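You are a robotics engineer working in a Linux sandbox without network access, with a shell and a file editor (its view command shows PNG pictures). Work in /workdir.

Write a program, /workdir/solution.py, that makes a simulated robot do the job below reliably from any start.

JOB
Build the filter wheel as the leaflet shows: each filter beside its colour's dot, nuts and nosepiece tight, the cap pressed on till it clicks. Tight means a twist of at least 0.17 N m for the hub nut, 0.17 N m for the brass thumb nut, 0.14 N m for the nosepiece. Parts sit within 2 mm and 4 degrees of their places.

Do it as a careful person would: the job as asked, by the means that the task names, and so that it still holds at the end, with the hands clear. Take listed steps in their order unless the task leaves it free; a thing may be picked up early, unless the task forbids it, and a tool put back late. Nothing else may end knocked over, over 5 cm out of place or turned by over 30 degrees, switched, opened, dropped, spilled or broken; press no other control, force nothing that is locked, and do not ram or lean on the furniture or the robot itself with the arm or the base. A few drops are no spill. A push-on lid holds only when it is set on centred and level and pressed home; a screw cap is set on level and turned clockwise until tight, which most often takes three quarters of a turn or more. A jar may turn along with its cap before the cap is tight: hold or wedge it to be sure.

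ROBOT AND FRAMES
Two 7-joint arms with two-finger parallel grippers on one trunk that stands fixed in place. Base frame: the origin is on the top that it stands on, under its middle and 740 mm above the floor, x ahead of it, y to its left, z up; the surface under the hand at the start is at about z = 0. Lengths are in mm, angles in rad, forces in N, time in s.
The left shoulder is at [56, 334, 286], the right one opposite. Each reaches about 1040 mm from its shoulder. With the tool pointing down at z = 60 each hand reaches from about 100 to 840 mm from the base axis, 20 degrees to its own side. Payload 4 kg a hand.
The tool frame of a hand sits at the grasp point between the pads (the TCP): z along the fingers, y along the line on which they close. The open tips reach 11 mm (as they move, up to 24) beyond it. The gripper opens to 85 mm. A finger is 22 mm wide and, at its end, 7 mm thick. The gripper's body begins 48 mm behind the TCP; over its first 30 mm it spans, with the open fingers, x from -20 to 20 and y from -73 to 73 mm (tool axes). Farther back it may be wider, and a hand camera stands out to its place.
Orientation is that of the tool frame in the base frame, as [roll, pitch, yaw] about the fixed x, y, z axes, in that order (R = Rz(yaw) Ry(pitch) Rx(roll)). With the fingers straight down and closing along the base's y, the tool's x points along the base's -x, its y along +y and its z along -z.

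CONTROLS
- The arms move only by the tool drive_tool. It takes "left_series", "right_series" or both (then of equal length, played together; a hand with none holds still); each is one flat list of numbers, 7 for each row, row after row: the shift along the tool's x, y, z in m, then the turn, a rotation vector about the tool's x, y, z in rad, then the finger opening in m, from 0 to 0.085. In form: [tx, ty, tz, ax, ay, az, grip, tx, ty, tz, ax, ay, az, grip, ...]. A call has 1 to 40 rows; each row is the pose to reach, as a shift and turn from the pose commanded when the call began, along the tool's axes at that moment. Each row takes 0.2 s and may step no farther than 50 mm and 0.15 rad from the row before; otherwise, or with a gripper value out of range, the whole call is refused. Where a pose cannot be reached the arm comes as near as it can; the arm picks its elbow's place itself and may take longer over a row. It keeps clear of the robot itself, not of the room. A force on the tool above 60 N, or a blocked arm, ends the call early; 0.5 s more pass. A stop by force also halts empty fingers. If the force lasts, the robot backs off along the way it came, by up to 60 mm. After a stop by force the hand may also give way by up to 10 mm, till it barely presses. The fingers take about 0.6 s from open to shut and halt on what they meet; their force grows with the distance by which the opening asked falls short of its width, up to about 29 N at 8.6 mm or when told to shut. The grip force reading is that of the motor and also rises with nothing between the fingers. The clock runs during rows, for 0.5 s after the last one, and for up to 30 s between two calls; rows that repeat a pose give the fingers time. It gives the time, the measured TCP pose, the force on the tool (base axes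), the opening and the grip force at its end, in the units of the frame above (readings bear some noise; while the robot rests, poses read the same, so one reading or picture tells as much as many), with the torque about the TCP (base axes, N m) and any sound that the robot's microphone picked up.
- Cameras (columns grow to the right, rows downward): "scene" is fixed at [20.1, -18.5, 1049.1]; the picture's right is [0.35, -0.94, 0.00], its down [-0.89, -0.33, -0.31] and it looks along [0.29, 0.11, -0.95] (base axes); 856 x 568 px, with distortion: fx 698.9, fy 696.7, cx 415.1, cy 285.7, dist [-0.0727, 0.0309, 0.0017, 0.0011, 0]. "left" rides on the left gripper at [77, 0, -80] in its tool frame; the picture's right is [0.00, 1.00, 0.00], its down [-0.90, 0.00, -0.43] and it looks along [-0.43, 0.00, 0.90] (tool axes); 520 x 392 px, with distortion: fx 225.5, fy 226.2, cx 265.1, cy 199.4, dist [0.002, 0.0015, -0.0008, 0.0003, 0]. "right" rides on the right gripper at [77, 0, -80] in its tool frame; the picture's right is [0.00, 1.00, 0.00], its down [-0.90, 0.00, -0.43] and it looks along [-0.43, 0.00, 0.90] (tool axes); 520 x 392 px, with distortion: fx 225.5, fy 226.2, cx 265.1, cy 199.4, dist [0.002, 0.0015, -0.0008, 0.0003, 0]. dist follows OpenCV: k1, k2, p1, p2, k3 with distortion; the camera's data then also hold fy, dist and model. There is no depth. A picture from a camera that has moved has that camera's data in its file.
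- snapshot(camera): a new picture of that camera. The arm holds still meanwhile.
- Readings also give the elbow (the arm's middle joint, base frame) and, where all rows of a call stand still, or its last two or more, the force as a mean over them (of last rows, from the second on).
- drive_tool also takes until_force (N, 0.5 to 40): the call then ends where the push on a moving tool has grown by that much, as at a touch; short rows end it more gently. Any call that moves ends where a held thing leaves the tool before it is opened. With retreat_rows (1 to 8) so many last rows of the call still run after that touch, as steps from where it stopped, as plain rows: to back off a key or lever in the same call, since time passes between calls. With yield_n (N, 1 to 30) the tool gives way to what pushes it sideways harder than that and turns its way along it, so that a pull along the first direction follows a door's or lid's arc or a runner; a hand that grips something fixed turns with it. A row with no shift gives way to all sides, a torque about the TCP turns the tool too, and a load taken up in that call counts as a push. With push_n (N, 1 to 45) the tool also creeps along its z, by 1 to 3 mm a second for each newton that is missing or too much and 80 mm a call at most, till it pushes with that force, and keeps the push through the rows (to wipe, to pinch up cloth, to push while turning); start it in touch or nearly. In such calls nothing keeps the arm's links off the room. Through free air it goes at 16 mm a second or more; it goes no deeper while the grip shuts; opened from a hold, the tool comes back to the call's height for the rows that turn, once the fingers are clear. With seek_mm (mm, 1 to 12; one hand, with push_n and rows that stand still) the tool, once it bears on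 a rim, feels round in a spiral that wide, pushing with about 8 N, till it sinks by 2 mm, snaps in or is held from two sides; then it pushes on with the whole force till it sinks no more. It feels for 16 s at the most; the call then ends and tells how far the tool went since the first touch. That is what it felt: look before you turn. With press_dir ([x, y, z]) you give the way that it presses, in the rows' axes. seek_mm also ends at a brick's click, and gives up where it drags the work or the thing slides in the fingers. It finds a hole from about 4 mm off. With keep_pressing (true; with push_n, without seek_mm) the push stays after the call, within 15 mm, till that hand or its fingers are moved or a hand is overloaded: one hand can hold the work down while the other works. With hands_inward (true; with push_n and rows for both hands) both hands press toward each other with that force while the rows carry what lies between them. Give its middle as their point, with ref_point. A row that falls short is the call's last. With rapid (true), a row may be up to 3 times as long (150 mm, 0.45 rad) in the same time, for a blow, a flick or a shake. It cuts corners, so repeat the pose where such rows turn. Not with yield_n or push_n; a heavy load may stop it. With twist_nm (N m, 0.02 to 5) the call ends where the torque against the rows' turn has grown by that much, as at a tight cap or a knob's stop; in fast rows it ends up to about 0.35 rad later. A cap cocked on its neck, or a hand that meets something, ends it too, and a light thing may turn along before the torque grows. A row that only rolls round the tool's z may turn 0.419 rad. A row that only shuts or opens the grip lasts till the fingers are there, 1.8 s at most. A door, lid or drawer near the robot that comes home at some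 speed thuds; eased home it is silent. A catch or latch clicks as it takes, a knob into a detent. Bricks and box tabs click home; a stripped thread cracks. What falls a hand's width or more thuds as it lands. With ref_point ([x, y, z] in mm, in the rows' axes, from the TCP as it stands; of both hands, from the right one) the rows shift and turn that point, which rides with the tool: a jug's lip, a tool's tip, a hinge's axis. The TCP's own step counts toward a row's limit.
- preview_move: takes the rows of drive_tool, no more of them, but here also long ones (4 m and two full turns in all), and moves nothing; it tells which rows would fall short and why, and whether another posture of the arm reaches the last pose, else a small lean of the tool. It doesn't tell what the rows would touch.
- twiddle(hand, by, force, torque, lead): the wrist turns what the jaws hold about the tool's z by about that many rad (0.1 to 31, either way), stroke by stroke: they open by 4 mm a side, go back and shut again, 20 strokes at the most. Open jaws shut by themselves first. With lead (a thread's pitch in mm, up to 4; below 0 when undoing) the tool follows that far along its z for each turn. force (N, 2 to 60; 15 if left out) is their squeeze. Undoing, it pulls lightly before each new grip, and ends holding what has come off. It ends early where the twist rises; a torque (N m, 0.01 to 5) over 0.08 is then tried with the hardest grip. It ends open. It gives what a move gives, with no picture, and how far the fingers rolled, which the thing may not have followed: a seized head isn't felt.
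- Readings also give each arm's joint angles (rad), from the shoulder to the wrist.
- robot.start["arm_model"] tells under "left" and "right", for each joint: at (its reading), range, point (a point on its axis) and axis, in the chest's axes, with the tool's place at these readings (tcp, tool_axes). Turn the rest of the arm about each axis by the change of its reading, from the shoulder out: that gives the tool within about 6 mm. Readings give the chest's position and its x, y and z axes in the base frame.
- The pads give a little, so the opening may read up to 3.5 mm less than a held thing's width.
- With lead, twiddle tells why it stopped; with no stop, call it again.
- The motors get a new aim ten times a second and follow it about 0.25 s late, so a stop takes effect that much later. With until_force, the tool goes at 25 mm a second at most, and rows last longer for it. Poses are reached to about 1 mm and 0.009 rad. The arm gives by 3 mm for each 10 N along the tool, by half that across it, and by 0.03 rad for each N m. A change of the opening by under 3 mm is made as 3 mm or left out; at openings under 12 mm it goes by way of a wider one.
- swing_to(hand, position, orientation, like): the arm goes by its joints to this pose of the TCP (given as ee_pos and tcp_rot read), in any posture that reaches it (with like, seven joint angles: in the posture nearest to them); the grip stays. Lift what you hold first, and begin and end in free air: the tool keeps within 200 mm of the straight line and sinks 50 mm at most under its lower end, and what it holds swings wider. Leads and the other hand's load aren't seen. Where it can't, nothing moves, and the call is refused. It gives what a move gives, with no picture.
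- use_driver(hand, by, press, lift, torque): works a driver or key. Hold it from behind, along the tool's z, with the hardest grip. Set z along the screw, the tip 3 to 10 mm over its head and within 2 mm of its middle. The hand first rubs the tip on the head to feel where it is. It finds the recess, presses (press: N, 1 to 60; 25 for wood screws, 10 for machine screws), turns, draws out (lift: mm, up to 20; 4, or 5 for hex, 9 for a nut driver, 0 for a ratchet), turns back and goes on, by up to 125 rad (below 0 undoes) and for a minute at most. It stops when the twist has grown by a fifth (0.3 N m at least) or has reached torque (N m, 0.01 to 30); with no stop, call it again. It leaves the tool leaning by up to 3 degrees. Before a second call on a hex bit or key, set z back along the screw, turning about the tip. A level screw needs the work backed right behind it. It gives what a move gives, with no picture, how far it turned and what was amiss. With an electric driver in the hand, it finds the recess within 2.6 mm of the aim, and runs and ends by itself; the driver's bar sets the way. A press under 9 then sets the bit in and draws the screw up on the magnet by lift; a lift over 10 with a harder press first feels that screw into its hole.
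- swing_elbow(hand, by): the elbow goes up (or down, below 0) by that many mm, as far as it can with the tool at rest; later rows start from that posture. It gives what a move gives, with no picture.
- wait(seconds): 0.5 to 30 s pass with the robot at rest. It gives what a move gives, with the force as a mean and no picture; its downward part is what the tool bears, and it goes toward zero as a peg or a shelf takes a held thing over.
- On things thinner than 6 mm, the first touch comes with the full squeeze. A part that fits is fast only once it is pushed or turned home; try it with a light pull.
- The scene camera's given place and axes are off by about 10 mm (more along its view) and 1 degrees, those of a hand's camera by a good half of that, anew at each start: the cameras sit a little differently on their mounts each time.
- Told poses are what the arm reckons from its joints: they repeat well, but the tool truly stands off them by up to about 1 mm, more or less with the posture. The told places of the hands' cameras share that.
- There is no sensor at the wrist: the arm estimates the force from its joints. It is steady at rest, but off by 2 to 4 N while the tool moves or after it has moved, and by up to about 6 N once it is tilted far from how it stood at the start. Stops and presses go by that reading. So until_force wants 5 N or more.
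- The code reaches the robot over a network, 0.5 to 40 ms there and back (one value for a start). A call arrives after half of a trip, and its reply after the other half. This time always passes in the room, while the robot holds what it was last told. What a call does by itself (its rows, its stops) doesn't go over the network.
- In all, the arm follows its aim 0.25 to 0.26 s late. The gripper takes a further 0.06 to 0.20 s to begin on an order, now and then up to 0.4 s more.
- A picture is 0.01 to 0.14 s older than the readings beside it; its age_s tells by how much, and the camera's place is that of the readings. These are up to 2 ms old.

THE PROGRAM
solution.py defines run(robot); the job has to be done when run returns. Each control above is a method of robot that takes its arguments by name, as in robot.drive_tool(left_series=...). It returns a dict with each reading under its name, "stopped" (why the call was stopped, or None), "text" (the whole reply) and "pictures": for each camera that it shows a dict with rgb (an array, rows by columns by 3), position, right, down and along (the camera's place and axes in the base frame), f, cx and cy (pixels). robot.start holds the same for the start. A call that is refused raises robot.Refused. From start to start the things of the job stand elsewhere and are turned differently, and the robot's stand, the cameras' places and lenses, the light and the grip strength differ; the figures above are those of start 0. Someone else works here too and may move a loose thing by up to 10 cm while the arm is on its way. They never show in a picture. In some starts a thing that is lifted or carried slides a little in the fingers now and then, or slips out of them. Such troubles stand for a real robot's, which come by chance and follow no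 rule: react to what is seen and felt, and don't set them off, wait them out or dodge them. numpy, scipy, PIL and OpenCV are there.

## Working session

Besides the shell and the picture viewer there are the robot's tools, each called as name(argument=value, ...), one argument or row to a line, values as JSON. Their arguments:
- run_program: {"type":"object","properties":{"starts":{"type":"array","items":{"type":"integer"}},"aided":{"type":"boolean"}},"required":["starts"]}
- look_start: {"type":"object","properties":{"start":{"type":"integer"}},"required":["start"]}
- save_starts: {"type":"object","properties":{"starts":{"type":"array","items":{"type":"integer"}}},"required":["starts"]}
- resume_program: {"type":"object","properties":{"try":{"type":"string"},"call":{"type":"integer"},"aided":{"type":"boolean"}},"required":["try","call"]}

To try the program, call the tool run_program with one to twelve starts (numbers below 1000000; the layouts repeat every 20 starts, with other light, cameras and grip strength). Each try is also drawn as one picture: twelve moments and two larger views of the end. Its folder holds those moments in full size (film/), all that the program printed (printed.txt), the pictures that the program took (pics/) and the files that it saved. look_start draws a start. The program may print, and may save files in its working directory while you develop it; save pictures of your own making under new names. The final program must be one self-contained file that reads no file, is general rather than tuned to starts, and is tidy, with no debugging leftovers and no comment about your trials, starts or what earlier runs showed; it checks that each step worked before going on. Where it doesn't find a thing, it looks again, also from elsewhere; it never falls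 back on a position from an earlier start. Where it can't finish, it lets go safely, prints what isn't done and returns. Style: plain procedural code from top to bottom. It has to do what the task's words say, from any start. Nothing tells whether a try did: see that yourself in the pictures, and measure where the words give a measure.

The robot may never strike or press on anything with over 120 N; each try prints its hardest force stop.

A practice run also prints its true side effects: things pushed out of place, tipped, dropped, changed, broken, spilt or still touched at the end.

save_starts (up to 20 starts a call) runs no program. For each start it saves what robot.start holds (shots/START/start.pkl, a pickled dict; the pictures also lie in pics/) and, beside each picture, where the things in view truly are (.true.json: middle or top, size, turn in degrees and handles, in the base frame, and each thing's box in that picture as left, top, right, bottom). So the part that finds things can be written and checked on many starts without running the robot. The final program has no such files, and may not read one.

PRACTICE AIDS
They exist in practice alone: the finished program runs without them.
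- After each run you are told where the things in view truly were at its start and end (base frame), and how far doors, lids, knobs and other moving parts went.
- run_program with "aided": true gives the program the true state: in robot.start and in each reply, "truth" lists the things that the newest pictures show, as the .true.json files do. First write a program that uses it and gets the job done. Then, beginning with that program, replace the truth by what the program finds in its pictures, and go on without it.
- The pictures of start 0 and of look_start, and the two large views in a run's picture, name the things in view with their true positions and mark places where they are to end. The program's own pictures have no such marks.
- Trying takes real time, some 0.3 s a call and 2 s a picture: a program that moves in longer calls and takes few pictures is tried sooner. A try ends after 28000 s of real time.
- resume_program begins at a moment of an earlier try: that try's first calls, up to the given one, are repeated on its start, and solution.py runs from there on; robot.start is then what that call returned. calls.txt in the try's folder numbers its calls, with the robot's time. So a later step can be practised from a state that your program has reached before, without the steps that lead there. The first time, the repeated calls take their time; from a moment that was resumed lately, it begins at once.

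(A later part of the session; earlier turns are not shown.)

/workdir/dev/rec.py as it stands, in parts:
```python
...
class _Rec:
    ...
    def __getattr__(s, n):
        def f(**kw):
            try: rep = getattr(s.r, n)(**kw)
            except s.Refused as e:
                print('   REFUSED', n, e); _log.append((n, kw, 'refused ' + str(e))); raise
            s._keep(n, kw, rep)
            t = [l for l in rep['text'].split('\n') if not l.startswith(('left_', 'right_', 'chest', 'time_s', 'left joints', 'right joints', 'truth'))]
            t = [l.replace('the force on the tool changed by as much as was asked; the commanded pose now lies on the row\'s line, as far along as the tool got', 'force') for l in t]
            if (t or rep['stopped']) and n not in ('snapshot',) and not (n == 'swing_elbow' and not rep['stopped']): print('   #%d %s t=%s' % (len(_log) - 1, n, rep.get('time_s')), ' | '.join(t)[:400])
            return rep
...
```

run_program(
  starts=[34,26,28],
  aided=true,
)

```text
start 34: the program ran to its end; ended at 1410 s after 424 calls; force stops 0; side effects: none; picture: runs/014_start34/film.png
truly, at the start (base frame, mm): drive base middle [272.0, -86.0, 31.0], turned 47.0 degrees; filter carousel middle [444.0, 155.0, 9.0], turned -86.0 degrees; red filter middle [309.0, 116.0, 8.0], turned 167.0 degrees; orange filter middle [260.0, 110.0, 8.0], turned -14.0 degrees; yellow filter middle [402.0, 407.0, 8.0], turned 4.0 degrees; green filter middle [185.0, 200.0, 8.0], turned -39.0 degrees; blue filter middle [361.0, 296.0, 8.0], turned 47.0 degrees; purple filter middle [247.0, 166.0, 8.0], turned 104.0 degrees; black keeper plate middle [414.0, -477.0, 7.0], turned 177.0 degrees; red wheel cover middle [462.0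, -220.0, 24.0], turned -93.0 degrees; hub nut middle [272.0, -239.0, 6.0], turned -117.0 degrees; brass thumb nut middle [313.0, -291.0, 6.0], turned 75.0 degrees; brass thumb nut middle [215.0, -417.0, 6.0], turned -154.0 degrees; nosepiece middle [567.0, 337.0, 20.0], turned 136.0 degrees; yellow dust cap middle [475.0, -370.0, 7.0], turned -99.0 degrees; filter wheel leaflet middle [654.0, 15.0, 133.0], turned -89.0 degrees
truly, at the end (base frame, mm): drive base middle [272.0, -86.0, 31.0], turned 47.0 degrees; red filter middle [302.0, -114.0, 30.0], turned 124.0 degrees; black keeper plate middle [272.0, -86.0, 44.0], turned 47.0 degrees; red wheel cover middle [272.0, -85.0, 42.0], turned 47.0 degrees; brass thumb nut middle [322.0, -33.0, 52.0], turned 71.0 degrees; brass thumb nut middle [223.0, -139.0, 52.0], turned -103.0 degrees; nosepiece middle [301.0, -113.0, 67.0], turned 34.0 degrees; yellow dust cap middle [301.0, -113.0, 83.0], turned -52.0 degrees
48.78] [-0.04 -0.09  0.  ] 0.83
[377]    in hand [-0.03 -0.03  0.   -0.    0.   -0.  ] 0.7 30.8
[377]  ref1 base [272.29 -85.56   0.     0.     0.    47.12] 0.78
[377]  ref1 cover [272.07 -85.01  17.85   0.     0.    47.25] 0.83
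[379]    in hand [-0.02 -0.03  0.    0.   -0.   -0.  ] 0.85 30.8
[379]    z cover [272.03 -85.    17.91] 17.85
[379]  ref2 cover [272.01 -85.    17.88   0.     0.    47.31] 0.83
[380]    lined up 1 [   0.31   -0.16    7.24    0.27    0.24 -149.53]
   #381 drive_tool t=1242.8 stopped in row 8 (left hand): force
[381]  down 0 [   0.     -0.22    2.04    0.21    0.14 -149.53] [-0.4, 0.9, 3.1]
   #382 twiddle t=1266.7 fingers rolled: 6.283 | strokes: 3
[382]  twiddled [-0.1  -0.18  1.54 -0.19 -0.56 30.38] 1.19 0
   #384 twiddle t=1302.4 fingers rolled: 6.283 | strokes: 3
[384]  twiddled [-0.08 -0.47 -0.06 -0.73 -0.45 30.62] 0.34 0
   #386 twiddle t=1347.2 fingers rolled: 5.655 | strokes: 4 | stopped: the twist at the wrist rose to the torque asked for
[386]  twiddled [-1.1   0.52 -0.35  0.31 -1.18 90.31] 0 1
   #388 twiddle t=1361.0 fingers rolled: 0.0 | strokes: 2 | stopped: the twist at the wrist rose to the torque asked for
[388]  twiddled [-0.65 -0.08 -0.36  0.12 -0.48 89.69] 0.0 2
[393]  placed nosepiece [-0.24 -0.46 -0.72  0.    0.    0.  ] 0.88
[393] state kept
[393] ===== cap right 1.45 lean 0.0 twist 0.08 spot None
[397]  look1 [ 475.06 -370.79    0.      0.      0.      0.  ] 0.93
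[399]    z cap [ 475.01 -370.79   -0.57] 0.0
[399]  look2 [ 475.11 -370.78   -0.29    0.      0.      0.  ] 0.86
[402]  shut cap 37.5 30.0 [ 0.86  0.   26.08] [0.2  0.13 0.  ] 0.55
[405]    in hand [ 0.19 -0.    0.   -0.   -0.   -0.  ] 0.58 37.5
[405]  ref1 base [273.57 -86.31   0.     0.     0.    47.05] 0.8
[405]  ref1 nosepiece [ 302.27 -113.13   47.18    0.      0.     47.24] 0.73
[407]    in hand [ 0.18 -0.03  0.    0.    0.    0.  ] 0.56 37.5
[407]    z nosepiece [ 302.32 -113.25   45.36] 47.18
[407]  ref2 nosepiece [ 302.29 -113.18   46.58    0.      0.     47.24] 0.73
[411]    lined up 3 [-0.2   0.01 13.04 -0.17 -0.11  0.14]
   #412 drive_tool t=1393.5 stopped in row 11 (right hand): force
[412]  down 0 [ 0.24  0.42  2.14 -0.17 -0.11  0.14] [-0.4, 0.2, 1.6]
   #416 drive_tool t=1399.2 stopped in row 7 (right hand): force
[417]  pressed 15 [ 0.51  0.38 -0.32] [-0.4, -2.7, 15.2]
   #418 drive_tool t=1403.5 heard: snap
[418]  pressed 25 [ 0.51 -0.02 -1.32] [-2.3, -5.1, 26.1]
[423]  placed cap [ 0.26  0.44 -0.05  0.    0.    0.  ] 0.88
cpu 38.4

start 26: the program ran to its end; ended at 1496 s after 424 calls; force stops 0; side effects: none; picture: runs/014_start26/film.png
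truly, at the start (base frame, mm): drive base middle [258.0, -47.0, 31.0], turned 173.0 degrees; filter carousel middle [451.0, 11.0, 9.0], turned 44.0 degrees; red filter middle [112.0, 152.0, 8.0], turned -76.0 degrees; orange filter middle [343.0, 124.0, 8.0], turned -84.0 degrees; yellow filter middle [407.0, 218.0, 8.0], turned 75.0 degrees; green filter middle [224.0, 204.0, 8.0], turned -84.0 degrees; blue filter middle [236.0, 345.0, 8.0], turned 43.0 degrees; purple filter middle [257.0, 73.0, 8.0], turned -96.0 degrees; black keeper plate middle [288.0, -205.0, 7.0], turned 96.0 degrees; red wheel cover middle [464.0, -192.0, 24.0], turned -91.0 degrees; hub nut middle [133.0, -271.0, 6.0], turned -115.0 degrees; brass thumb nut middle [318.0, -307.0, 6.0], turned -53.0 degrees; brass thumb nut middle [424.0, -369.0, 6.0], turned -55.0 degrees; nosepiece middle [468.0, 263.0, 20.0], turned 114.0 degrees; yellow dust cap middle [487.0, -328.0, 7.0], turned 159.0 degrees; filter wheel leaflet middle [659.0, 0.0, 133.0], turned -90.0 degrees
truly, at the end (base frame, mm): drive base middle [259.0, -47.0, 31.0], turned 173.0 degrees; red filter middle [263.0, -7.0, 29.0], turned -98.0 degrees; black keeper plate middle [259.0, -47.0, 44.0], turned 173.0 degrees; red wheel cover middle [259.0, -46.0, 42.0], turned 173.0 degrees; brass thumb nut middle [187.0, -38.0, 52.0], turned -90.0 degrees; brass thumb nut middle [330.0, -56.0, 52.0], turned -72.0 degrees; nosepiece middle [264.0, -7.0, 67.0], turned 60.0 degrees; yellow dust cap middle [264.0, -7.0, 83.0], turned 152.0 degrees
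0.09  0.29 -0.  ] 0.87
[378]    in hand [ 0.    0.06 -0.   -0.   -0.    0.  ] 0.8 31.7
[378]  ref1 base [258.08 -46.68   0.     0.     0.   172.81] 0.89
[378]  ref1 cover [258.13 -46.27  18.04   0.     0.   172.69] 0.9
[380]    in hand [ 0.02  0.01  0.    0.   -0.   -0.  ] 0.87 31.7
[380]    z cover [258.2  -46.38  17.88] 18.04
[380]  ref2 cover [258.2  -46.38  17.96   0.     0.   172.87] 0.91
[381]    lined up 1 [  0.31  -0.09   6.62   0.3   -0.17 133.32]
   #382 drive_tool t=1326.6 stopped in row 8 (left hand): force
[382]  down 0 [ -0.1   -0.34   2.02   0.31  -0.05 133.32] [0.0, 1.8, -1.8]
   #383 twiddle t=1350.9 fingers rolled: 6.283 | strokes: 3
[383]  twiddled [ -0.14   1.15   1.72   0.13   0.25 -46.37] 1.17 0
   #385 twiddle t=1386.6 fingers rolled: 6.283 | strokes: 3
[385]  twiddled [ -0.02   0.82   0.22   0.11   0.07 -46.59] 0.32 0
   #387 twiddle t=1431.4 fingers rolled: 5.637 | strokes: 4 | stopped: the twist at the wrist rose to the torque asked for
[387]  twiddled [ 0.23 -0.21 -0.38 -0.25  0.28 16.89] 0 1
   #389 twiddle t=1445.0 fingers rolled: 0.017 | strokes: 2 | stopped: the twist at the wrist rose to the torque asked for
[389]  twiddled [-0.83  0.19 -0.48 -0.13  0.14 15.69] 0 2
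[394]  placed nosepiece [-0.14 -0.16 -0.19  0.    0.   -0.  ] 0.88
[394] state kept
[394] ===== cap right 2.93 lean 0.0 twist 1.03 spot None
[399]  look1 [ 486.55 -327.68    0.      0.      0.      0.  ] 0.93
[401]    z cap [ 486.6  -327.74   -0.14] 0.0
[401]  look2 [ 486.62 -327.72   -0.07    0.      0.      0.  ] 0.94
[404]  shut cap 37.6 33.8 [ 0.14  0.   26.37] [-0.37 -0.11  0.  ] 0.8
[407]    in hand [ 0.13  0.21 -0.    0.    0.   -0.  ] 0.57 37.6
[407]  ref1 base [258.79 -47.6    0.     0.     0.   172.92] 0.94
[407]  ref1 nosepiece [263.68  -7.29  47.26   0.     0.   172.98] 0.8
[409]    in hand [-0.    0.38 -0.   -0.   -0.    0.  ] 0.29 37.6
[409]    z nosepiece [263.67  -7.21  48.02] 47.26
[409]  ref2 nosepiece [263.67  -7.25  47.64   0.     0.   172.98] 0.79
[411]    lined up 2 [   0.2    -0.26   13.09   -0.23    0.07 -179.92]
   #412 drive_tool t=1479.0 stopped in row 12 (right hand): force
[412]  down 0 [  -0.45   -0.81    1.19   -0.1     0.06 -179.92] [1.2, 0.4, 1.4]
   #416 drive_tool t=1484.8 stopped in row 8 (right hand): force
[417]  pressed 15 [-0.17  0.35 -0.98] [-1.7, -3.0, 14.3]
   #418 drive_tool t=1489.1 heard: snap
[418]  pressed 25 [-0.47 -0.15 -2.28] [-2.0, -5.0, 24.4]
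[423]  placed cap [ 0.15  0.14 -1.51  0.    0.   -0.  ] 0.86
cpu 40.2

start 28: the program ran to its end; ended at 324 s after 219 calls; force stops 0; side effects: none; picture: runs/014_start28/film.png
truly, at the start (base frame, mm): drive base middle [370.0, 55.0, 31.0], turned -159.0 degrees; filter carousel middle [413.0, 272.0, 9.0], turned -17.0 degrees; red filter middle [97.0, 244.0, 8.0], turned 44.0 degrees; orange filter middle [183.0, 145.0, 8.0], turned -30.0 degrees; yellow filter middle [252.0, 356.0, 8.0], turned 98.0 degrees; green filter middle [181.0, 196.0, 8.0], turned -101.0 degrees; blue filter middle [144.0, 321.0, 8.0], turned 93.0 degrees; purple filter middle [240.0, 270.0, 8.0], turned -3.0 degrees; black keeper plate middle [169.0, -13.0, 7.0], turned 59.0 degrees; red wheel cover middle [415.0, -148.0, 24.0], turned 105.0 degrees; hub nut middle [267.0, -149.0, 6.0], turned -69.0 degrees; brass thumb nut middle [195.0, -200.0, 6.0], turned -110.0 degrees; brass thumb nut middle [225.0, -307.0, 6.0], turned -114.0 degrees; nosepiece middle [309.0, 467.0, 20.0], turned -123.0 degrees; yellow dust cap middle [367.0, -320.0, 7.0], turned -176.0 degrees; filter wheel leaflet middle [609.0, 50.0, 133.0], turned -90.0 degrees
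truly, at the end (base frame, mm): drive base middle [370.0, 55.0, 31.0], turned -159.0 degrees; filter carousel middle [370.0, 55.0, 29.0], turned -158.0 degrees; red filter middle [356.0, 92.0, 29.0], turned 112.0 degrees; orange filter middle [330.0, 61.0, 29.0], turned -50.0 degrees; yellow filter middle [345.0, 24.0, 29.0], turned 44.0 degrees; green filter middle [181.0, 196.0, 8.0], turned -101.0 degrees; blue filter middle [144.0, 321.0, 8.0], turned 93.0 degrees; purple filter middle [395.0, 87.0, 29.0], turned -43.0 degrees; black keeper plate middle [169.0, -13.0, 7.0], turned 59.0 degrees; red wheel cover middle [415.0, -148.0, 24.0], turned 105.0 degrees; hub nut middle [267.0, -149.0, 6.0], turned -69.0 degrees; brass thumb nut middle [195.0, -200.0, 6.0], turned -110.0 degrees; brass thumb nut middle [225.0, -307.0, 6.0], turned -114.0 degrees; nosepiece middle [309.0, 467.0, 20.0], turned -123.0 degrees; yellow dust cap middle [367.0, -320.0, 7.0], turned -176.0 degrees
202 swing_to t=305.5 head pan, tilt: [0.154, 1.131]
[202] ===== blue filter right 36.15 lean 0.21 twist -1.09 spot [430. -40.]
   #203 drive_tool t=306.6 right hand out of reach, approached as far as the arm can: row 1 (row 1: the arm would meet the robot's body; short by 2.0 mm and 0.087 rad) | head pan, tilt: [0.154, 1.131]
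   #204 swing_to t=307.3 head pan, tilt: [0.154, 1.131]
   #205 drive_tool t=308.1 right hand out of reach, approached as far as the arm can: row 1 (row 1: the arm would meet the robot's body; short by 2.0 mm and 0.105 rad) | head pan, tilt: [0.154, 1.131]
   #206 swing_to t=308.8 head pan, tilt: [0.154, 1.131]
[206] ===== blue filter right 39.44 lean 0.21 twist -2.15 spot [430. -40.]
   #207 drive_tool t=309.9 right hand out of reach, approached as far as the arm can: row 1 (row 1: the arm would meet the robot's body; short by 1.0 mm and 0.105 rad) | head pan, tilt: [0.154, 1.131]
   #208 swing_to t=310.6 head pan, tilt: [0.154, 1.131]
   #209 drive_tool t=311.3 right hand out of reach, approached as far as the arm can: row 1 (row 1: the arm would meet the robot's body; short by 1.0 mm and 0.087 rad) | head pan, tilt: [0.154, 1.131]
   REFUSED swing_to it found no way there; nothing moved
[210] ===== blue filter right 43.15 lean 0.21 twist -1.09 spot [430. -40.]
   #211 drive_tool t=312.4 right hand out of reach, approached as far as the arm can: row 1 (row 1: the arm would meet the robot's body; short by 2.0 mm and 0.105 rad) | head pan, tilt: [0.154, 1.131]
   REFUSED swing_to it found no way there; nothing moved
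   #213 drive_tool t=313.1 right hand out of reach, approached as far as the arm can: row 1 (row 1: the arm would meet the robot's body; short by 2.0 mm and 0.105 rad) | head pan, tilt: [0.154, 1.131]
   #214 swing_to t=313.8 head pan, tilt: [0.154, 1.131]
[214] ===== blue filter right 46.44 lean 0.21 twist -2.15 spot [430. -40.]
   #215 drive_tool t=314.9 right hand out of reach, approached as far as the arm can: row 1 (row 1: the arm would meet the robot's body; short by 2.0 mm and 0.105 rad) | head pan, tilt: [0.154, 1.131]
   #216 swing_to t=315.6 head pan, tilt: [0.154, 1.131]
   #217 drive_tool t=316.3 right hand out of reach, approached as far as the arm can: row 1 (row 1: the arm would meet the robot's body; short by 2.0 mm and 0.105 rad) | head pan, tilt: [0.154, 1.131]
   REFUSED swing_to it found no way there; nothing moved
Not done: blue filter
   #219 drive_tool t=324.5 head pan, tilt: [0.154, 1.131]
cpu 39.4
```

```bash
cd /workdir && cut -c1-260 runs/014_start28/printed.txt | head -170
```

```text
   #1 swing_to t=7.0 head pan, tilt: [0.154, 1.131]
   #2 swing_to t=14.1 head pan, tilt: [0.154, 1.131]
   #3 drive_tool t=17.6 head pan, tilt: [0.154, 1.131]
   #5 drive_tool t=19.3 head pan, tilt: [0.154, 1.131]
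   #7 drive_tool t=21.1 head pan, tilt: [0.154, 1.131]
   #9 drive_tool t=22.8 head pan, tilt: [0.154, 1.131]
   #11 drive_tool t=27.3 head pan, tilt: [0.154, 1.131]
   #14 drive_tool t=31.8 head pan, tilt: [0.154, 1.131]
   #16 drive_tool t=33.3 head pan, tilt: [0.154, 1.131]
   #18 drive_tool t=36.6 head pan, tilt: [0.154, 1.131]
[19] calibrated left [ 370.39   55.08    0.      0.      0.   -158.74] 0.91 0.9 [ 77.71  -3.49 -80.19]
   #20 drive_tool t=41.1 head pan, tilt: [0.154, 1.131]
   #21 drive_tool t=44.6 head pan, tilt: [0.154, 1.131]
   #23 drive_tool t=46.3 head pan, tilt: [0.154, 1.131]
   #25 drive_tool t=48.1 head pan, tilt: [0.154, 1.131]
   #27 drive_tool t=49.8 head pan, tilt: [0.154, 1.131]
   #29 drive_tool t=53.4 head pan, tilt: [0.154, 1.131]
   #32 drive_tool t=58.1 head pan, tilt: [0.154, 1.131]
   #34 drive_tool t=59.6 head pan, tilt: [0.154, 1.131]
   #36 drive_tool t=63.0 head pan, tilt: [0.154, 1.131]
[38] calibrated right [ 369.68   55.52    0.      0.      0.   -158.68] 0.88 0.86 [ 75.31  -3.77 -81.78]
   #39 drive_tool t=69.6 head pan, tilt: [0.154, 1.131]
[39] found cover [ 414.99 -148.02    0.      0.      0.    105.17] 0.72
[39] found carousel [412.95 271.64   0.     0.     0.   -16.76] 0.96
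[39] found keeper [169.73 -13.77   0.     0.     0.    59.1 ] 0.99
[39] found cap [ 366.54 -319.38    0.      0.      0.      0.  ] 0.81
[39] found nosepiece [309.28 466.73   0.     0.     0.     0.  ] 0.85
[39] found red filter [ 96.92 243.39   0.     0.     0.     0.  ] 0.97
[39] found orange filter [183.37 145.08   0.     0.     0.     0.  ] 0.97
[39] found yellow filter [252.03 356.23   0.     0.     0.     0.  ] 0.94
[39] found green filter [181.38 195.93   0.     0.     0.     0.  ] 0.92
[39] found blue filter [144.04 320.68   0.     0.     0.     0.  ] 0.96
[39] found purple filter [240.47 270.46   0.     0.     0.     0.  ] 0.86
[39] found hub nut [ 266.68 -149.37    0.      0.      0.      0.  ] 0.81
[39] found thumb nut [ 195.51 -199.87    0.      0.      0.      0.  ] 0.92
[39] found thumb nut [ 225.56 -306.64    0.      0.      0.      0.  ] 0.88
[39] state kept
[39] ===== carousel left 2.08 lean 0.0 twist 0.93 spot None
   #40 drive_tool t=100.0 head pan, tilt: [0.154, 1.131]
[41]  look1 [413.16 271.52   0.     0.     0.   -16.78] 0.97
   #42 drive_tool t=102.3 head pan, tilt: [0.154, 1.131]
[43]    z carousel [413.1  271.54   0.04] 0.0
[43]  look2 [413.1  271.53   0.02   0.     0.   -16.75] 0.97
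   #44 drive_tool t=103.9 head pan, tilt: [0.154, 1.131]
   #45 drive_tool t=105.0 head pan, tilt: [0.154, 1.131]
[46]  shut carousel 22.1 29.7 [-0.06  0.   31.88] [0.04 0.25 0.  ] 0.96
   #47 drive_tool t=106.1 head pan, tilt: [0.154, 1.131]
   #48 drive_tool t=110.2 head pan, tilt: [0.154, 1.131]
   #49 drive_tool t=112.0 head pan, tilt: [0.154, 1.131]
[50]    in hand [-0.02  0.03 -0.   -0.   -0.    0.01] 0.93 22.1
[50]  ref1 base [ 370.1    55.13    0.      0.      0.   -158.65] 0.93
   #51 drive_tool t=113.9 head pan, tilt: [0.154, 1.131]
[52]    in hand [-0.03  0.01  0.    0.    0.    0.  ] 0.94 22.1
[52]    z base [370.21  55.16  -0.05] 0.0
[52]  ref2 base [ 370.21   55.16   -0.03    0.      0.   -158.6 ] 0.78
   #53 drive_tool t=114.9 head pan, tilt: [0.154, 1.131]
   #54 drive_tool t=115.8 head pan, tilt: [0.154, 1.131]
[54]    lined up 2 [ 0.21  0.23 32.75 -0.14 -0.25 -0.38]
   #55 drive_tool t=121.5 head pan, tilt: [0.154, 1.131] | stopped in row 26 (left hand): force
[55]  down 0 [-0.11  0.25  0.05 -0.14 -0.25 -0.38] [-1.2, 0.1, 0.8]
   #56 drive_tool t=122.7 head pan, tilt: [0.154, 1.131]
   #57 drive_tool t=124.0 head pan, tilt: [0.154, 1.131]
   #59 drive_tool t=125.3 head pan, tilt: [0.154, 1.131]
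[60]  placed carousel [-0.23 -0.09 -0.45  0.    0.   -0.34] 0.97
[60] state kept
[60] ===== red filter left 10.67 lean 0.52 twist -0.05 spot [330. 180.]
   #61 drive_tool t=128.9 head pan, tilt: [0.154, 1.131]
[62]  look1 [ 96.51 243.29   0.     0.     0.     0.  ] 0.75
   #63 drive_tool t=130.9 head pan, tilt: [0.154, 1.131]
[64]    z red filter [ 96.56 243.14   0.2 ] 0.0
[64]  look2 [ 96.53 243.23   0.1    0.     0.     0.  ] 0.72
   #65 drive_tool t=132.4 head pan, tilt: [0.154, 1.131]
   #66 drive_tool t=133.7 head pan, tilt: [0.154, 1.131]
[67]  shut red filter 27.7 29.4 [ 9.49  0.   31.9 ] [-0.45  0.31  0.26] 0.4
   #68 drive_tool t=134.9 head pan, tilt: [0.154, 1.131]
   #69 drive_tool t=138.6 head pan, tilt: [0.154, 1.131]
   #70 drive_tool t=140.7 head pan, tilt: [0.154, 1.131] | stopped in row 8 (left hand): force
[70]  set down [330.18 180.61   0.     0.04  -0.15  75.6 ] False
   #71 drive_tool t=141.8 head pan, tilt: [0.154, 1.131]
   #72 drive_tool t=142.9 head pan, tilt: [0.154, 1.131]
[72] ===== red filter left 3.97 lean 0.0 twist 0.01 spot None
   #73 drive_tool t=145.9 head pan, tilt: [0.154, 1.131]
[74]  look1 [329.32 180.66   0.     0.     0.    75.6 ] 0.92
   #75 drive_tool t=148.2 head pan, tilt: [0.154, 1.131]
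[76]    z red filter [329.24 180.74  -1.09] 0.0
[76]  look2 [329.38 180.66  -0.54   0.     0.    75.6 ] 0.88
   #77 drive_tool t=149.8 head pan, tilt: [0.154, 1.131]
   #78 drive_tool t=150.9 head pan, tilt: [0.154, 1.131]
[79]  shut red filter 27.7 30.0 [-0.04  0.   30.44] [-0.24  0.18  0.  ] 0.51
   #80 drive_tool t=152.0 head pan, tilt: [0.154, 1.131]
   #81 drive_tool t=153.5 head pan, tilt: [0.154, 1.131]
[82]    in hand [-0.03  0.04  0.   -0.   -0.   -0.  ] 0.46 27.7
[82]  ref1 base [ 370.25   55.04    0.      0.      0.   -158.67] 0.93
[82]  ref1 carousel [ 370.46   55.27   19.97    0.      0.   -158.88] 0.98
   #83 drive_tool t=155.9 head pan, tilt: [0.154, 1.131]
[84]    in hand [-0.03  0.16  0.    0.   -0.   -0.  ] 0.6 27.7
[84]    z carousel [370.69  55.09  19.96] 19.97
[84]  ref2 carousel [ 370.7    55.09   19.97    0.      0.   -158.89] 0.92
   #85 drive_tool t=156.9 head pan, tilt: [0.154, 1.131]
   #86 drive_tool t=157.8 head pan, tilt: [0.154, 1.131]
   #87 drive_tool t=158.7 head pan, tilt: [0.154, 1.131]
   #88 drive_tool t=159.6 head pan, tilt: [0.154, 1.131]
[88]    lined up 3 [  0.51  -0.75   6.39  -0.05   0.25 -44.8 ]
   #89 drive_tool t=161.9 head pan, tilt: [0.154, 1.131] | stopped in row 9 (left hand): force
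[89]  down 0 [ -0.28  -0.87  -1.31  -0.05   0.25 -44.85] [-0.5, -0.3, 1.7]
   #90 drive_tool t=163.1 head pan, tilt: [0.154, 1.131]
   #91 drive_tool t=164.6 head pan, tilt: [0.154, 1.131]
   #93 drive_tool t=165.9 head pan, tilt: [0.154, 1.131]
[94]  placed red filter [-0.54 -0.73 -0.78  0.    0.    0.  ] 0.96
[94] state kept
[94] ===== orange filter right 4.28 lean 0.0 twist 0.25 spot None
   #95 drive_tool t=169.3 head pan, tilt: [0.154, 1.131]
   #96 drive_tool t=174.4 head pan, tilt: [0.154, 1.131]
[98]  look1 [182.68 145.19   0.     0.     0.     0.  ] 0.92
   #99 drive_tool t=177.8 head pan, tilt: [0.154, 1.131]
[100]  lost at look2
   #101 drive_tool t=184.2 head pan, tilt: [0.154, 1.131]
   #102 drive_tool t=187.7 head pan, tilt: [0.154, 1.131]
[103] found orange filter [104.37 144.29   0.     0.     0.     0.  ] 0.86
[103] ===== orange filter right 4.17 lean 0.0 twist -0.17 spot None
   #104 drive_tool t=191.5 head pan, tilt: [0.154, 1.131]
   #105 drive_tool t=197.0 head pan, tilt: [0.154, 1.131]
[106]  look1 [103.61 144.46   0.     0.     0.     0.  ] 0.92
   #107 drive_tool t=199.3 head pan, tilt: [0.154, 1.131]
[108]    z orange filter [103.55 144.42  -0.56] 0.0
[108]  look2 [103.57 144.5   -0.28   0.     0.     0.  ] 0.81
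   #109 drive_tool t=200.9 head pan, tilt: [0.154, 1.131]
   #110 drive_tool t=202.2 head pan, tilt: [0.154, 1.131]
[111]  shut orange filter 27.7 30.2 [-0.83  0.   30.08] [ 0.03 -0.26 -0.  ] 0.45
   #112 drive_tool t=203.3 head pan, tilt: [0.154, 1.131]
   #113 drive_tool t=206.0 head pan, tilt: [0.154, 1.131]
[114]    in hand [-0.12  0.32  0.    0.    0.   -0.  ] 0.49 27.7
[114]  ref1 base [ 369.88   55.54    0.      0.      0.   -158.58] 0.82
[114]  ref1 carousel [ 369.97   55.27   19.97    0.      0.   -159.75] 0.78
   #115 drive_tool t=208.4 head pan, tilt: [0.154, 1.131]
[116]    in hand [-0.25  0.13  0.   -0.   -0.   -0.  ] 0.66 27.7
[116]    z carousel [369.9   55.2   19.68] 19.97
[116]  ref2 carousel [ 369.87   55.24   19.82    0.      0.   -159.7 ] 0.84
   #117 drive_tool t=209.4 head pan, tilt: [0.154, 1.131]
   #118 drive_tool t=210.3 head pan, tilt: [0.154, 1.131]
   #119 drive_tool t=211.2 head pan, tilt: [0.154, 1.131]
   #120 drive_tool t=212.1 head pan, tilt: [0.154, 1.131]
[120]    lined up 3 [  0.21   0.38   6.1    0.04  -0.07 165.86]
   #121 drive_tool t=214.5 head pan, tilt: [0.154, 1.131] | stopped in row 9 (right hand): force
[121]  down 0 [  0.26  -0.53  -1.3    0.04  -0.07 165.86] [0.2, -1.6, 1.9]
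   #122 drive_tool t=215.6 head pan, tilt: [0.154, 1.131]
   #123 drive_tool t=217.1 head pan, tilt: [0.154, 1.131]
   #125 drive_tool t=218.4 head pan, tilt: [0.154, 1.131]
[126]  placed orange filter [ 0.1  -0.36 -0.95  0.    0.    0.  ] 0.91
[126] state kept
[126] ===== yellow filter left 8.59 lean 0.21 twist -0.08 spot [210. 120.]
   #127 drive_tool t=223.0 head pan, tilt: [0.154, 1.131]
   #128 drive_tool t=224.9 head pan, tilt: [0.154, 1.131]
[129]  look1 [252.12 356.63   0.     0.     0.     0.  ] 0.86
   #130 drive_tool t=226.8 head pan, tilt: [0.154, 1.131]
[131]    z yellow filter [252.9  356.43   1.26] 0.0
[131]  look2 [252.38 356.42   0.6    0.     0.     0.  ] 0.79
   #132 drive_tool t=228.4 head pan, tilt: [0.154, 1.131]
   #133 drive_tool t=229.7 head pan, tilt: [0.154, 1.131]
[134]  shut yellow filter 27.7 30.1 [ 5.52  0.   31.44] [ 0.2   0.02 -0.04] 0.44
   #135 drive_tool t=230.8 head pan, tilt: [0.154, 1.131]
   #136 drive_tool t=234.5 head pan, tilt: [0.154, 1.131]
   #137 drive_tool t=236.7 head pan, tilt: [0.154, 1.131] | stopped in row 8 (left hand): force
[137]  set down [209.16 119.77   0.9    0.11   0.17 -75.14] False
   #138 drive_tool t=237.8 head pan, tilt: [0.154, 1.131]
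   #139 drive_tool t=238.9 head pan, tilt: [0.154, 1.131]
[139] ===== yellow filter left 3.92 lean 0.0 twist -0.08 spot None
   #140 drive_tool t=240.8 head pan, tilt: [0.154, 1.131]
[141]  look1 [208.92 120.62   0.     0.     0.   -75.14] 0.92
   #142 drive_tool t=242.8 head pan, tilt: [0.154, 1.131]
```

View /workdir/runs/014_start28/film.png

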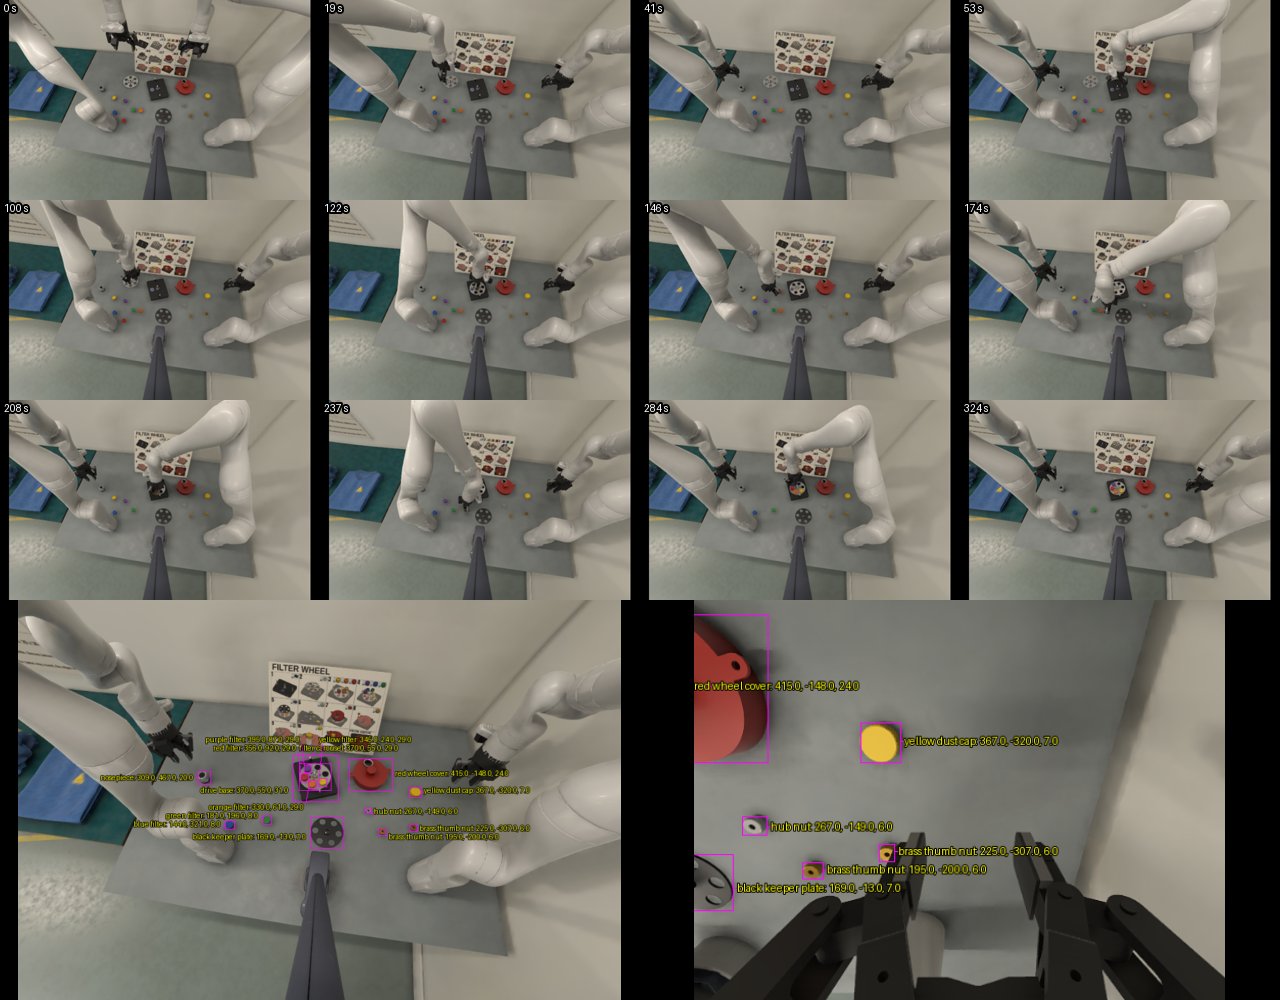

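```bash
cd /workdir && sed -i "s/'left joints', 'right joints', 'truth'/'left joints', 'right joints', 'truth', 'head pan'/" dev/rec.py && grep -v 'drive_tool t=[0-9.]* head pan, tilt: [^|]*$' runs/014_start28/printed.txt | cut -c1-260 | sed -n '95,170p'
```

```text
[151]  ref2 carousel [ 370.72   54.85   19.88    0.      0.   -160.27] 0.94
[152]    lined up 1 [ 0.09 -0.25  6.86 -0.08 -0.14 75.59]
   #153 drive_tool t=254.4 head pan, tilt: [0.154, 1.131] | stopped in row 9 (left hand): force
[153]  down 0 [-0.04  0.9  -0.44  0.1  -0.39 75.7 ] [-0.3, 0.5, 1.5]
[158]  placed yellow filter [-0.34  0.6  -0.22  0.    0.    0.  ] 0.96
[158] state kept
[158] ===== purple filter right 6.11 lean 0.0 twist 0.03 spot None
[161]  look1 [239.62 270.58   0.     0.     0.     0.  ] 0.92
[163]    z purple filter [239.6  270.54  -0.45] 0.0
[163]  look2 [239.58 270.57  -0.23   0.     0.     0.  ] 0.78
[166]  shut purple filter 27.1 29.7 [-0.3   0.   30.33] [-0.08 -0.13  0.  ] 0.19
[169]    in hand [ 0.13  0.1  -0.    0.    0.    0.  ] 0.16 27.1
[169]  ref1 base [ 369.63   55.74    0.      0.      0.   -158.65] 0.84
[169]  ref1 carousel [ 369.96   56.19   19.97    0.      0.   -158.83] 0.8
[171]    in hand [-0.15 -0.07 -0.   -0.    0.    0.  ] 0.18 27.1
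[171]    z carousel [369.93  56.08  19.71] 19.97
[171]  ref2 carousel [ 369.94   56.11   19.84    0.      0.   -158.8 ] 0.79
[172]    lined up 1 [ -0.04   0.29   7.33  -0.31  -0.04 -91.59]
   #173 drive_tool t=283.8 head pan, tilt: [0.154, 1.131] | stopped in row 10 (right hand): force
[173]  down 0 [  0.21   0.06  -1.47  -0.33  -0.15 -91.59] [-0.8, -0.3, 1.9]
[178]  placed purple filter [-0.68  0.09 -0.95  0.    0.    0.  ] 0.79
[178] state kept
[178] ===== blue filter right 14.39 lean 0.21 twist -1.35 spot [430. -40.]
   #179 drive_tool t=291.1 right hand out of reach, approached as far as the arm can: row 12 (row 12: the arm would meet the robot's body; short by 12.0 mm and 0.017 rad) | head pan, tilt: [0.154, 1.131]
   REFUSED swing_to it found no way there; nothing moved
   #181 drive_tool t=291.8 right hand out of reach, approached as far as the arm can: row 1 (row 1: the arm would meet the robot's body; short by 11.0 mm and 0.017 rad) | head pan, tilt: [0.154, 1.131]
   REFUSED swing_to it found no way there; nothing moved
[182] ===== blue filter right 18.37 lean 0.21 twist -1.61 spot [430. -40.]
   #183 drive_tool t=292.8 right hand out of reach, approached as far as the arm can: row 1 (row 1: the arm would meet the robot's body; short by 3.0 mm and 0.087 rad) | head pan, tilt: [0.154, 1.131]
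   REFUSED swing_to it found no way there; nothing moved
   #185 drive_tool t=293.6 right hand out of reach, approached as far as the arm can: row 1 (row 1: the arm would meet the robot's body; short by 4.0 mm and 0.087 rad) | head pan, tilt: [0.154, 1.131]
   REFUSED swing_to it found no way there; nothing moved
[186] ===== blue filter right 22.15 lean 0.21 twist -1.09 spot [430. -40.]
   #187 drive_tool t=294.6 right hand out of reach, approached as far as the arm can: row 1 (row 1: the arm would meet the robot's body; short by 4.0 mm and 0.087 rad) | head pan, tilt: [0.154, 1.131]
   REFUSED swing_to it found no way there; nothing moved
   #189 drive_tool t=295.3 right hand out of reach, approached as far as the arm can: row 1 (row 1: the arm would meet the robot's body; short by 4.0 mm and 0.087 rad) | head pan, tilt: [0.154, 1.131]
   REFUSED swing_to it found no way there; nothing moved
[190] ===== blue filter right 25.44 lean 0.21 twist -2.15 spot [430. -40.]
   #191 drive_tool t=296.6 right hand out of reach, approached as far as the arm can: row 2 (row 2: the arm would meet the robot's body; short by 1.0 mm and 0.052 rad) | head pan, tilt: [0.154, 1.131]
   #192 swing_to t=297.6 head pan, tilt: [0.154, 1.131]
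   #193 drive_tool t=298.3 right hand out of reach, approached as far as the arm can: row 1 (row 1: the arm would meet the robot's body; short by 1.0 mm and 0.07 rad) | head pan, tilt: [0.154, 1.131]
   #194 swing_to t=299.1 head pan, tilt: [0.154, 1.131]
[194] ===== blue filter right 29.15 lean 0.21 twist -1.09 spot [430. -40.]
   #195 drive_tool t=300.1 right hand out of reach, approached as far as the arm can: row 1 (row 1: the arm would meet the robot's body; short by 2.0 mm and 0.105 rad) | head pan, tilt: [0.154, 1.131]
   #196 swing_to t=300.9 head pan, tilt: [0.154, 1.131]
   #197 drive_tool t=301.6 right hand out of reach, approached as far as the arm can: row 1 (row 1: the arm would meet the robot's body; short by 2.0 mm and 0.105 rad) | head pan, tilt: [0.154, 1.131]
   #198 swing_to t=302.3 head pan, tilt: [0.154, 1.131]
[198] ===== blue filter right 32.44 lean 0.21 twist -2.15 spot [430. -40.]
   #199 drive_tool t=303.4 right hand out of reach, approached as far as the arm can: row 1 (row 1: the arm would meet the robot's body; short by 1.0 mm and 0.07 rad) | head pan, tilt: [0.154, 1.131]
   #200 swing_to t=304.1 head pan, tilt: [0.154, 1.131]
   #201 drive_tool t=304.8 right hand out of reach, approached as far as the arm can: row 1 (row 1: the arm would meet the robot's body; short by 1.0 mm and 0.105 rad) | head pan, tilt: [0.154, 1.131]
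   #202 swing_to t=305.5 head pan, tilt: [0.154, 1.131]
[202] ===== blue filter right 36.15 lean 0.21 twist -1.09 spot [430. -40.]
   #203 drive_tool t=306.6 right hand out of reach, approached as far as the arm can: row 1 (row 1: the arm would meet the robot's body; short by 2.0 mm and 0.087 rad) | head pan, tilt: [0.154, 1.131]
   #204 swing_to t=307.3 head pan, tilt: [0.154, 1.131]
   #205 drive_tool t=308.1 right hand out of reach, approached as far as the arm can: row 1 (row 1: the arm would meet the robot's body; short by 2.0 mm and 0.105 rad) | head pan, tilt: [0.154, 1.131]
   #206 swing_to t=308.8 head pan, tilt: [0.154, 1.131]
[206] ===== blue filter right 39.44 lean 0.21 twist -2.15 spot [430. -40.]
   #207 drive_tool t=309.9 right hand out of reach, approached as far as the arm can: row 1 (row 1: the arm would meet the robot's body; short by 1.0 mm and 0.105 rad) | head pan, tilt: [0.154, 1.131]
   #208 swing_to t=310.6 head pan, tilt: [0.154, 1.131]
   #209 drive_tool t=311.3 right hand out of reach, approached as far as the arm can: row 1 (row 1: the arm would meet the robot's body; short by 1.0 mm and 0.087 rad) | head pan, tilt: [0.154, 1.131]
   REFUSED swing_to it found no way there; nothing moved
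[210] ===== blue filter right 43.15 lean 0.21 twist -1.09 spot [430. -40.]
   #211 drive_tool t=312.4 right hand out of reach, approached as far as the arm can: row 1 (row 1: the arm would meet the robot's body; short by 2.0 mm and 0.105 rad) | head pan, tilt: [0.154, 1.131]
   REFUSED swing_to it found no way there; nothing moved
   #213 drive_tool t=313.1 right hand out of reach, approached as far as the arm can: row 1 (row 1: the arm would meet the robot's body; short by 2.0 mm and 0.105 rad) | head pan, tilt: [0.154, 1.131]
   #214 swing_to t=313.8 head pan, tilt: [0.154, 1.131]
[214] ===== blue filter right 46.44 lean 0.21 twist -2.15 spot [430. -40.]
   #215 drive_tool t=314.9 right hand out of reach, approached as far as the arm can: row 1 (row 1: the arm would meet the robot's body; short by 2.0 mm and 0.105 rad) | head pan, tilt: [0.154, 1.131]
   #216 swing_to t=315.6 head pan, tilt: [0.154, 1.131]
   #217 drive_tool t=316.3 right hand out of reach, approached as far as the arm can: row 1 (row 1: the arm would meet the robot's body; short by 2.0 mm and 0.105 rad) | head pan, tilt: [0.154, 1.131]
   REFUSED swing_to it found no way there; nothing moved
Not done: blue filter
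cpu 39.4
```

```bash
cd /workdir && for s in 34 26; do echo "== $s"; grep -E "=====|placed|down [0-9]|AMISS|lost|found|REFUSED|reach|heard|set down|calibrated" runs/014_start$s/printed.txt | cut -c1-200 | grep -v "^\[3[0-9]\] found\|^\[4[0-9]\] found"; done
```

```text
== 34
[20] calibrated left [272.41 -85.34   0.     0.     0.    47.38] 0.92 0.88 [ 67.94   4.   -73.34]
[38] calibrated right [273.27 -85.83   0.     0.     0.    47.24] 0.96 0.94 [ 73.88  -2.13 -81.67]
[39] ===== carousel right 3.45 lean 0.0 twist -1.36 spot None
[54]  down 0 [ 0.05 -0.38  0.08  0.04 -0.17  0.09] [0.6, 0.0, 0.1]
[59]  placed carousel [ 0.06 -0.05 -0.18  0.    0.    0.13] 0.99
[59] ===== red filter left 4.24 lean 0.0 twist 0.46 spot None
[78]  down 0 [-0.04 -0.3  -0.5  -0.03 -0.11 -0.12] [2.0, -0.1, 1.0]
[83]  placed red filter [-0.62  0.04  0.04  0.    0.    0.  ] 0.86
[83] ===== orange filter left 4.05 lean 0.0 twist -0.2 spot None
[97]  down 0 [  0.    -0.6   -0.86   0.13   0.01 -29.28] [-0.4, -0.2, 2.7]
[102]  placed orange filter [-0.27  0.24 -1.11  0.    0.   -0.  ] 0.96
[102] ===== yellow filter left 3.86 lean 0.0 twist 0.05 spot None
[119]  down 0 [   0.04   -0.37   -1.19    0.03   -0.11 -150.55] [0.9, -0.1, 1.3]
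[124]  placed yellow filter [-0.11  0.06 -0.84  0.    0.    0.  ] 0.91
[124] ===== purple filter left 4.37 lean 0.0 twist 0.21 spot None
[141]  down 0 [ 0.01  0.05 -0.33  0.08 -0.11 15.31] [1.6, 1.5, 1.5]
[146]  placed purple filter [-0.34  0.24  0.79  0.    0.    0.  ] 0.7
[146] ===== blue filter left 3.83 lean 0.0 twist -0.13 spot None
[162]  down 0 [  0.1    0.71  -1.32   0.26  -0.37 104.9 ] [0.8, 0.3, 8.6]
[167]  placed blue filter [-0.62 -0.53 -0.55  0.    0.    0.  ] 0.91
[167] ===== green filter right 4.71 lean 0.0 twist -0.03 spot None
[185]  down 0 [   0.31   -0.01   -0.53    0.17   -0.04 -164.38] [-0.5, -0.3, 1.6]
[190]  placed green filter [-0.29  0.29  0.84  0.    0.    0.  ] 0.92
[190] ===== keeper right 6.23 lean 0.0 twist 1.89 spot None
[208]  down 0 [-0.22  0.59 12.47 -0.12 -0.18 -0.17] [2.0, -0.5, 1.3]
[209]  down 1 [ 0.21 -0.74  1.07 -0.46  0.   -0.16] [1.6, -0.4, 1.4]
[214]  placed keeper [ 0.24 -0.61  0.38  0.    0.   -0.25] 0.31
[214] ===== hub nut left 3.27 lean 0.0 twist -0.09 spot None
[232]  down 0 [  0.23  -0.02   5.8   -0.24  -0.2  -30.39] [0.7, 0.0, 2.6]
[251]  placed hub nut [ 0.29  0.12 -0.78  0.    0.    0.  ] 0.88
[251] ===== cover right 1.93 lean 0.0 twist -0.85 spot None
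[269]  down 0 [ 0.1   0.49  0.07  0.25 -0.14  0.3 ] [1.0, -0.3, -1.6]
[274]  placed cover [ 0.42  0.33 -0.51  0.    0.    0.34] 0.92
[274] ===== thumb nut right 1.87 lean 0.0 twist 0.09 spot None
[290]  down 0 [  0.2    0.25   4.9   -0.1   -0.08 -14.89] [0.2, -0.2, 0.6]
[309]  placed thumb nut [-0.28  0.3  -2.46  0.    0.    0.  ] 0.83
[309] ===== thumb nut right 8.97 lean 0.31 twist 0.14 spot [ 170. -180.]
[319]  set down [ 169.9  -179.51   -0.19    0.09   -0.08   90.09] False
[321] ===== thumb nut left 3.43 lean 0.0 twist -0.47 spot None
[341]  down 0 [-0.21 -0.08  5.38 -0.04 -0.11 14.85] [0.2, -0.3, -0.6]
[365]  placed thumb nut [-0.27  0.1  -1.43  0.    0.    0.  ] 0.85
[365] ===== nosepiece left 3.36 lean 0.0 twist 1.04 spot None
[381]  down 0 [   0.     -0.22    2.04    0.21    0.14 -149.53] [-0.4, 0.9, 3.1]
[393]  placed nosepiece [-0.24 -0.46 -0.72  0.    0.    0.  ] 0.88
[393] ===== cap right 1.45 lean 0.0 twist 0.08 spot None
[412]  down 0 [ 0.24  0.42  2.14 -0.17 -0.11  0.14] [-0.4, 0.2, 1.6]
   #418 drive_tool t=1403.5 heard: snap
[423]  placed cap [ 0.26  0.44 -0.05  0.    0.    0.  ] 0.88
== 26
[20] calibrated left [257.82 -46.17   0.     0.     0.   173.23] 0.94 0.94 [ 79.07   3.02 -80.19]
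[38] calibrated right [258.26 -47.04   0.     0.     0.   173.26] 0.96 0.95 [ 78.8   -2.82 -85.91]
[39] ===== carousel right 2.54 lean 0.0 twist -1.27 spot None
[56]  down 0 [-0.47  0.05 -0.01 -0.17 -0.04  0.36] [0.5, 1.0, 0.7]
[61]  placed carousel [-0.2  -0.15  0.1   0.    0.    0.27] 0.98
[61] ===== red filter right 4.26 lean 0.0 twist -0.16 spot None
[78]  down 0 [   0.24   -0.56   -1.02    0.22   -0.06 -105.36] [0.8, 0.3, 0.4]
[83]  placed red filter [-0.61 -0.08 -1.73  0.    0.   -0.  ] 0.95
[83] ===== orange filter right 3.92 lean 0.0 twist 0.03 spot None
[97]  down 0 [   0.11   -1.4    -1.64    0.25   -0.49 -149.26] [-0.3, 0.1, 7.8]
[102]  placed orange filter [-0.38 -0.82 -0.57  0.    0.    0.  ] 0.93
[102] ===== yellow filter left 4.03 lean 0.0 twist 0.33 spot None
[120]  down 0 [-0.56  0.94 -1.34  0.29 -0.29 90.93] [0.3, 0.6, 7.5]
[125]  placed yellow filter [-1.12  0.46 -0.53  0.    0.   -0.  ] 0.9
[125] ===== purple filter left 4.11 lean 0.0 twist -0.12 spot None
[141]  down 0 [ -0.28  -0.92  -1.4   -0.28   0.25 -31.09] [0.1, 0.9, 7.2]
[146]  placed purple filter [-0.83  0.25 -1.26  0.    0.   -0.  ] 0.51
[146] ===== blue filter left 9.17 lean 0.31 twist -0.04 spot [390.  40.]
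[156]  set down [390.19  39.65  -0.25  -0.16   0.23 -44.75] False
[158] ===== blue filter right 3.93 lean 0.0 twist -0.06 spot None
[173]  down 0 [ 0.2   0.19  0.1   0.29  0.06 -0.21] [0.9, 0.6, 0.6]
[178]  placed blue filter [-0.69 -0.2   0.85  0.    0.   -0.  ] 0.96
[178] ===== green filter right 5.2 lean 0.0 twist 0.03 spot None
[192]  down 0 [-0.64  0.04 -1.23 -0.14  0.35 15.59] [1.2, -0.3, 2.9]
[197]  placed green filter [-1.25 -0.13 -0.32  0.    0.    0.  ] 0.89
[197] ===== keeper right 1.53 lean 0.0 twist -0.41 spot None
[212]  down 0 [-0.2  -0.62  0.11 -0.34  0.3   0.08] [1.7, 0.7, 1.0]
[217]  placed keeper [-0.07 -0.5  -0.55  0.    0.   -0.24] 0.47
[217] ===== hub nut right 8.55 lean 0.52 twist 0.02 spot [250.  80.]
[227]  set down [251.3   79.52  -0.45  -0.16  -0.33 -15.38] False
[229] ===== hub nut right 1.82 lean 0.0 twist 0.16 spot None
[246]  down 0 [  0.15  -0.75   5.41   0.11  -0.07 165.41] [0.9, 0.4, 1.7]
[271]  placed hub nut [-0.07  0.03  0.29  0.    0.   -0.  ] 0.92
[271] ===== cover right 2.89 lean 0.0 twist 1.22 spot None
[288]  down 0 [-0.14  0.07 13.79 -0.47  0.34 -0.12] [2.3, 0.8, -1.2]
[289]  down 1 [-0.21 -0.05 13.79 -0.47  0.23 -0.12] [2.4, -1.0, -0.9]
[290]  down 2 [ 2.63 -1.06 -0.62  0.11  0.   -0.01] [1.1, 1.1, -1.8]
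[295]  placed cover [ 1.9  -0.88  0.77  0.    0.   -0.03] 0.92
[295] ===== thumb nut right 2.37 lean 0.0 twist -0.11 spot None
[311]  down 0 [  0.17   0.07   5.71  -0.23  -0.17 179.61] [1.8, -0.2, 0.9]
[330]  placed thumb nut [ 1.   -0.07 -2.18  0.    0.   -0.  ] 0.8
[330] ===== thumb nut right 2.84 lean 0.0 twist 0.09 spot None
[344]  down 0 [   0.42   -0.93    6.38    0.     -0.23 -178.07] [1.2, 1.3, 2.5]
[367]  placed thumb nut [ 0.31 -0.23  0.45  0.    0.    0.  ] 0.85
[367] ===== nosepiece left 1.33 lean 0.0 twist -0.35 spot None
[382]  down 0 [ -0.1   -0.34   2.02   0.31  -0.05 133.32] [0.0, 1.8, -1.8]
[394]  placed nosepiece [-0.14 -0.16 -0.19  0.    0.   -0.  ] 0.88
[394] ===== cap right 2.93 lean 0.0 twist 1.03 spot None
[412]  down 0 [  -0.45   -0.81    1.19   -0.1     0.06 -179.92] [1.2, 0.4, 1.4]
   #418 drive_tool t=1489.1 heard: snap
[423]  placed cap [ 0.15  0.14 -1.51  0.    0.   -0.  ] 0.86
```

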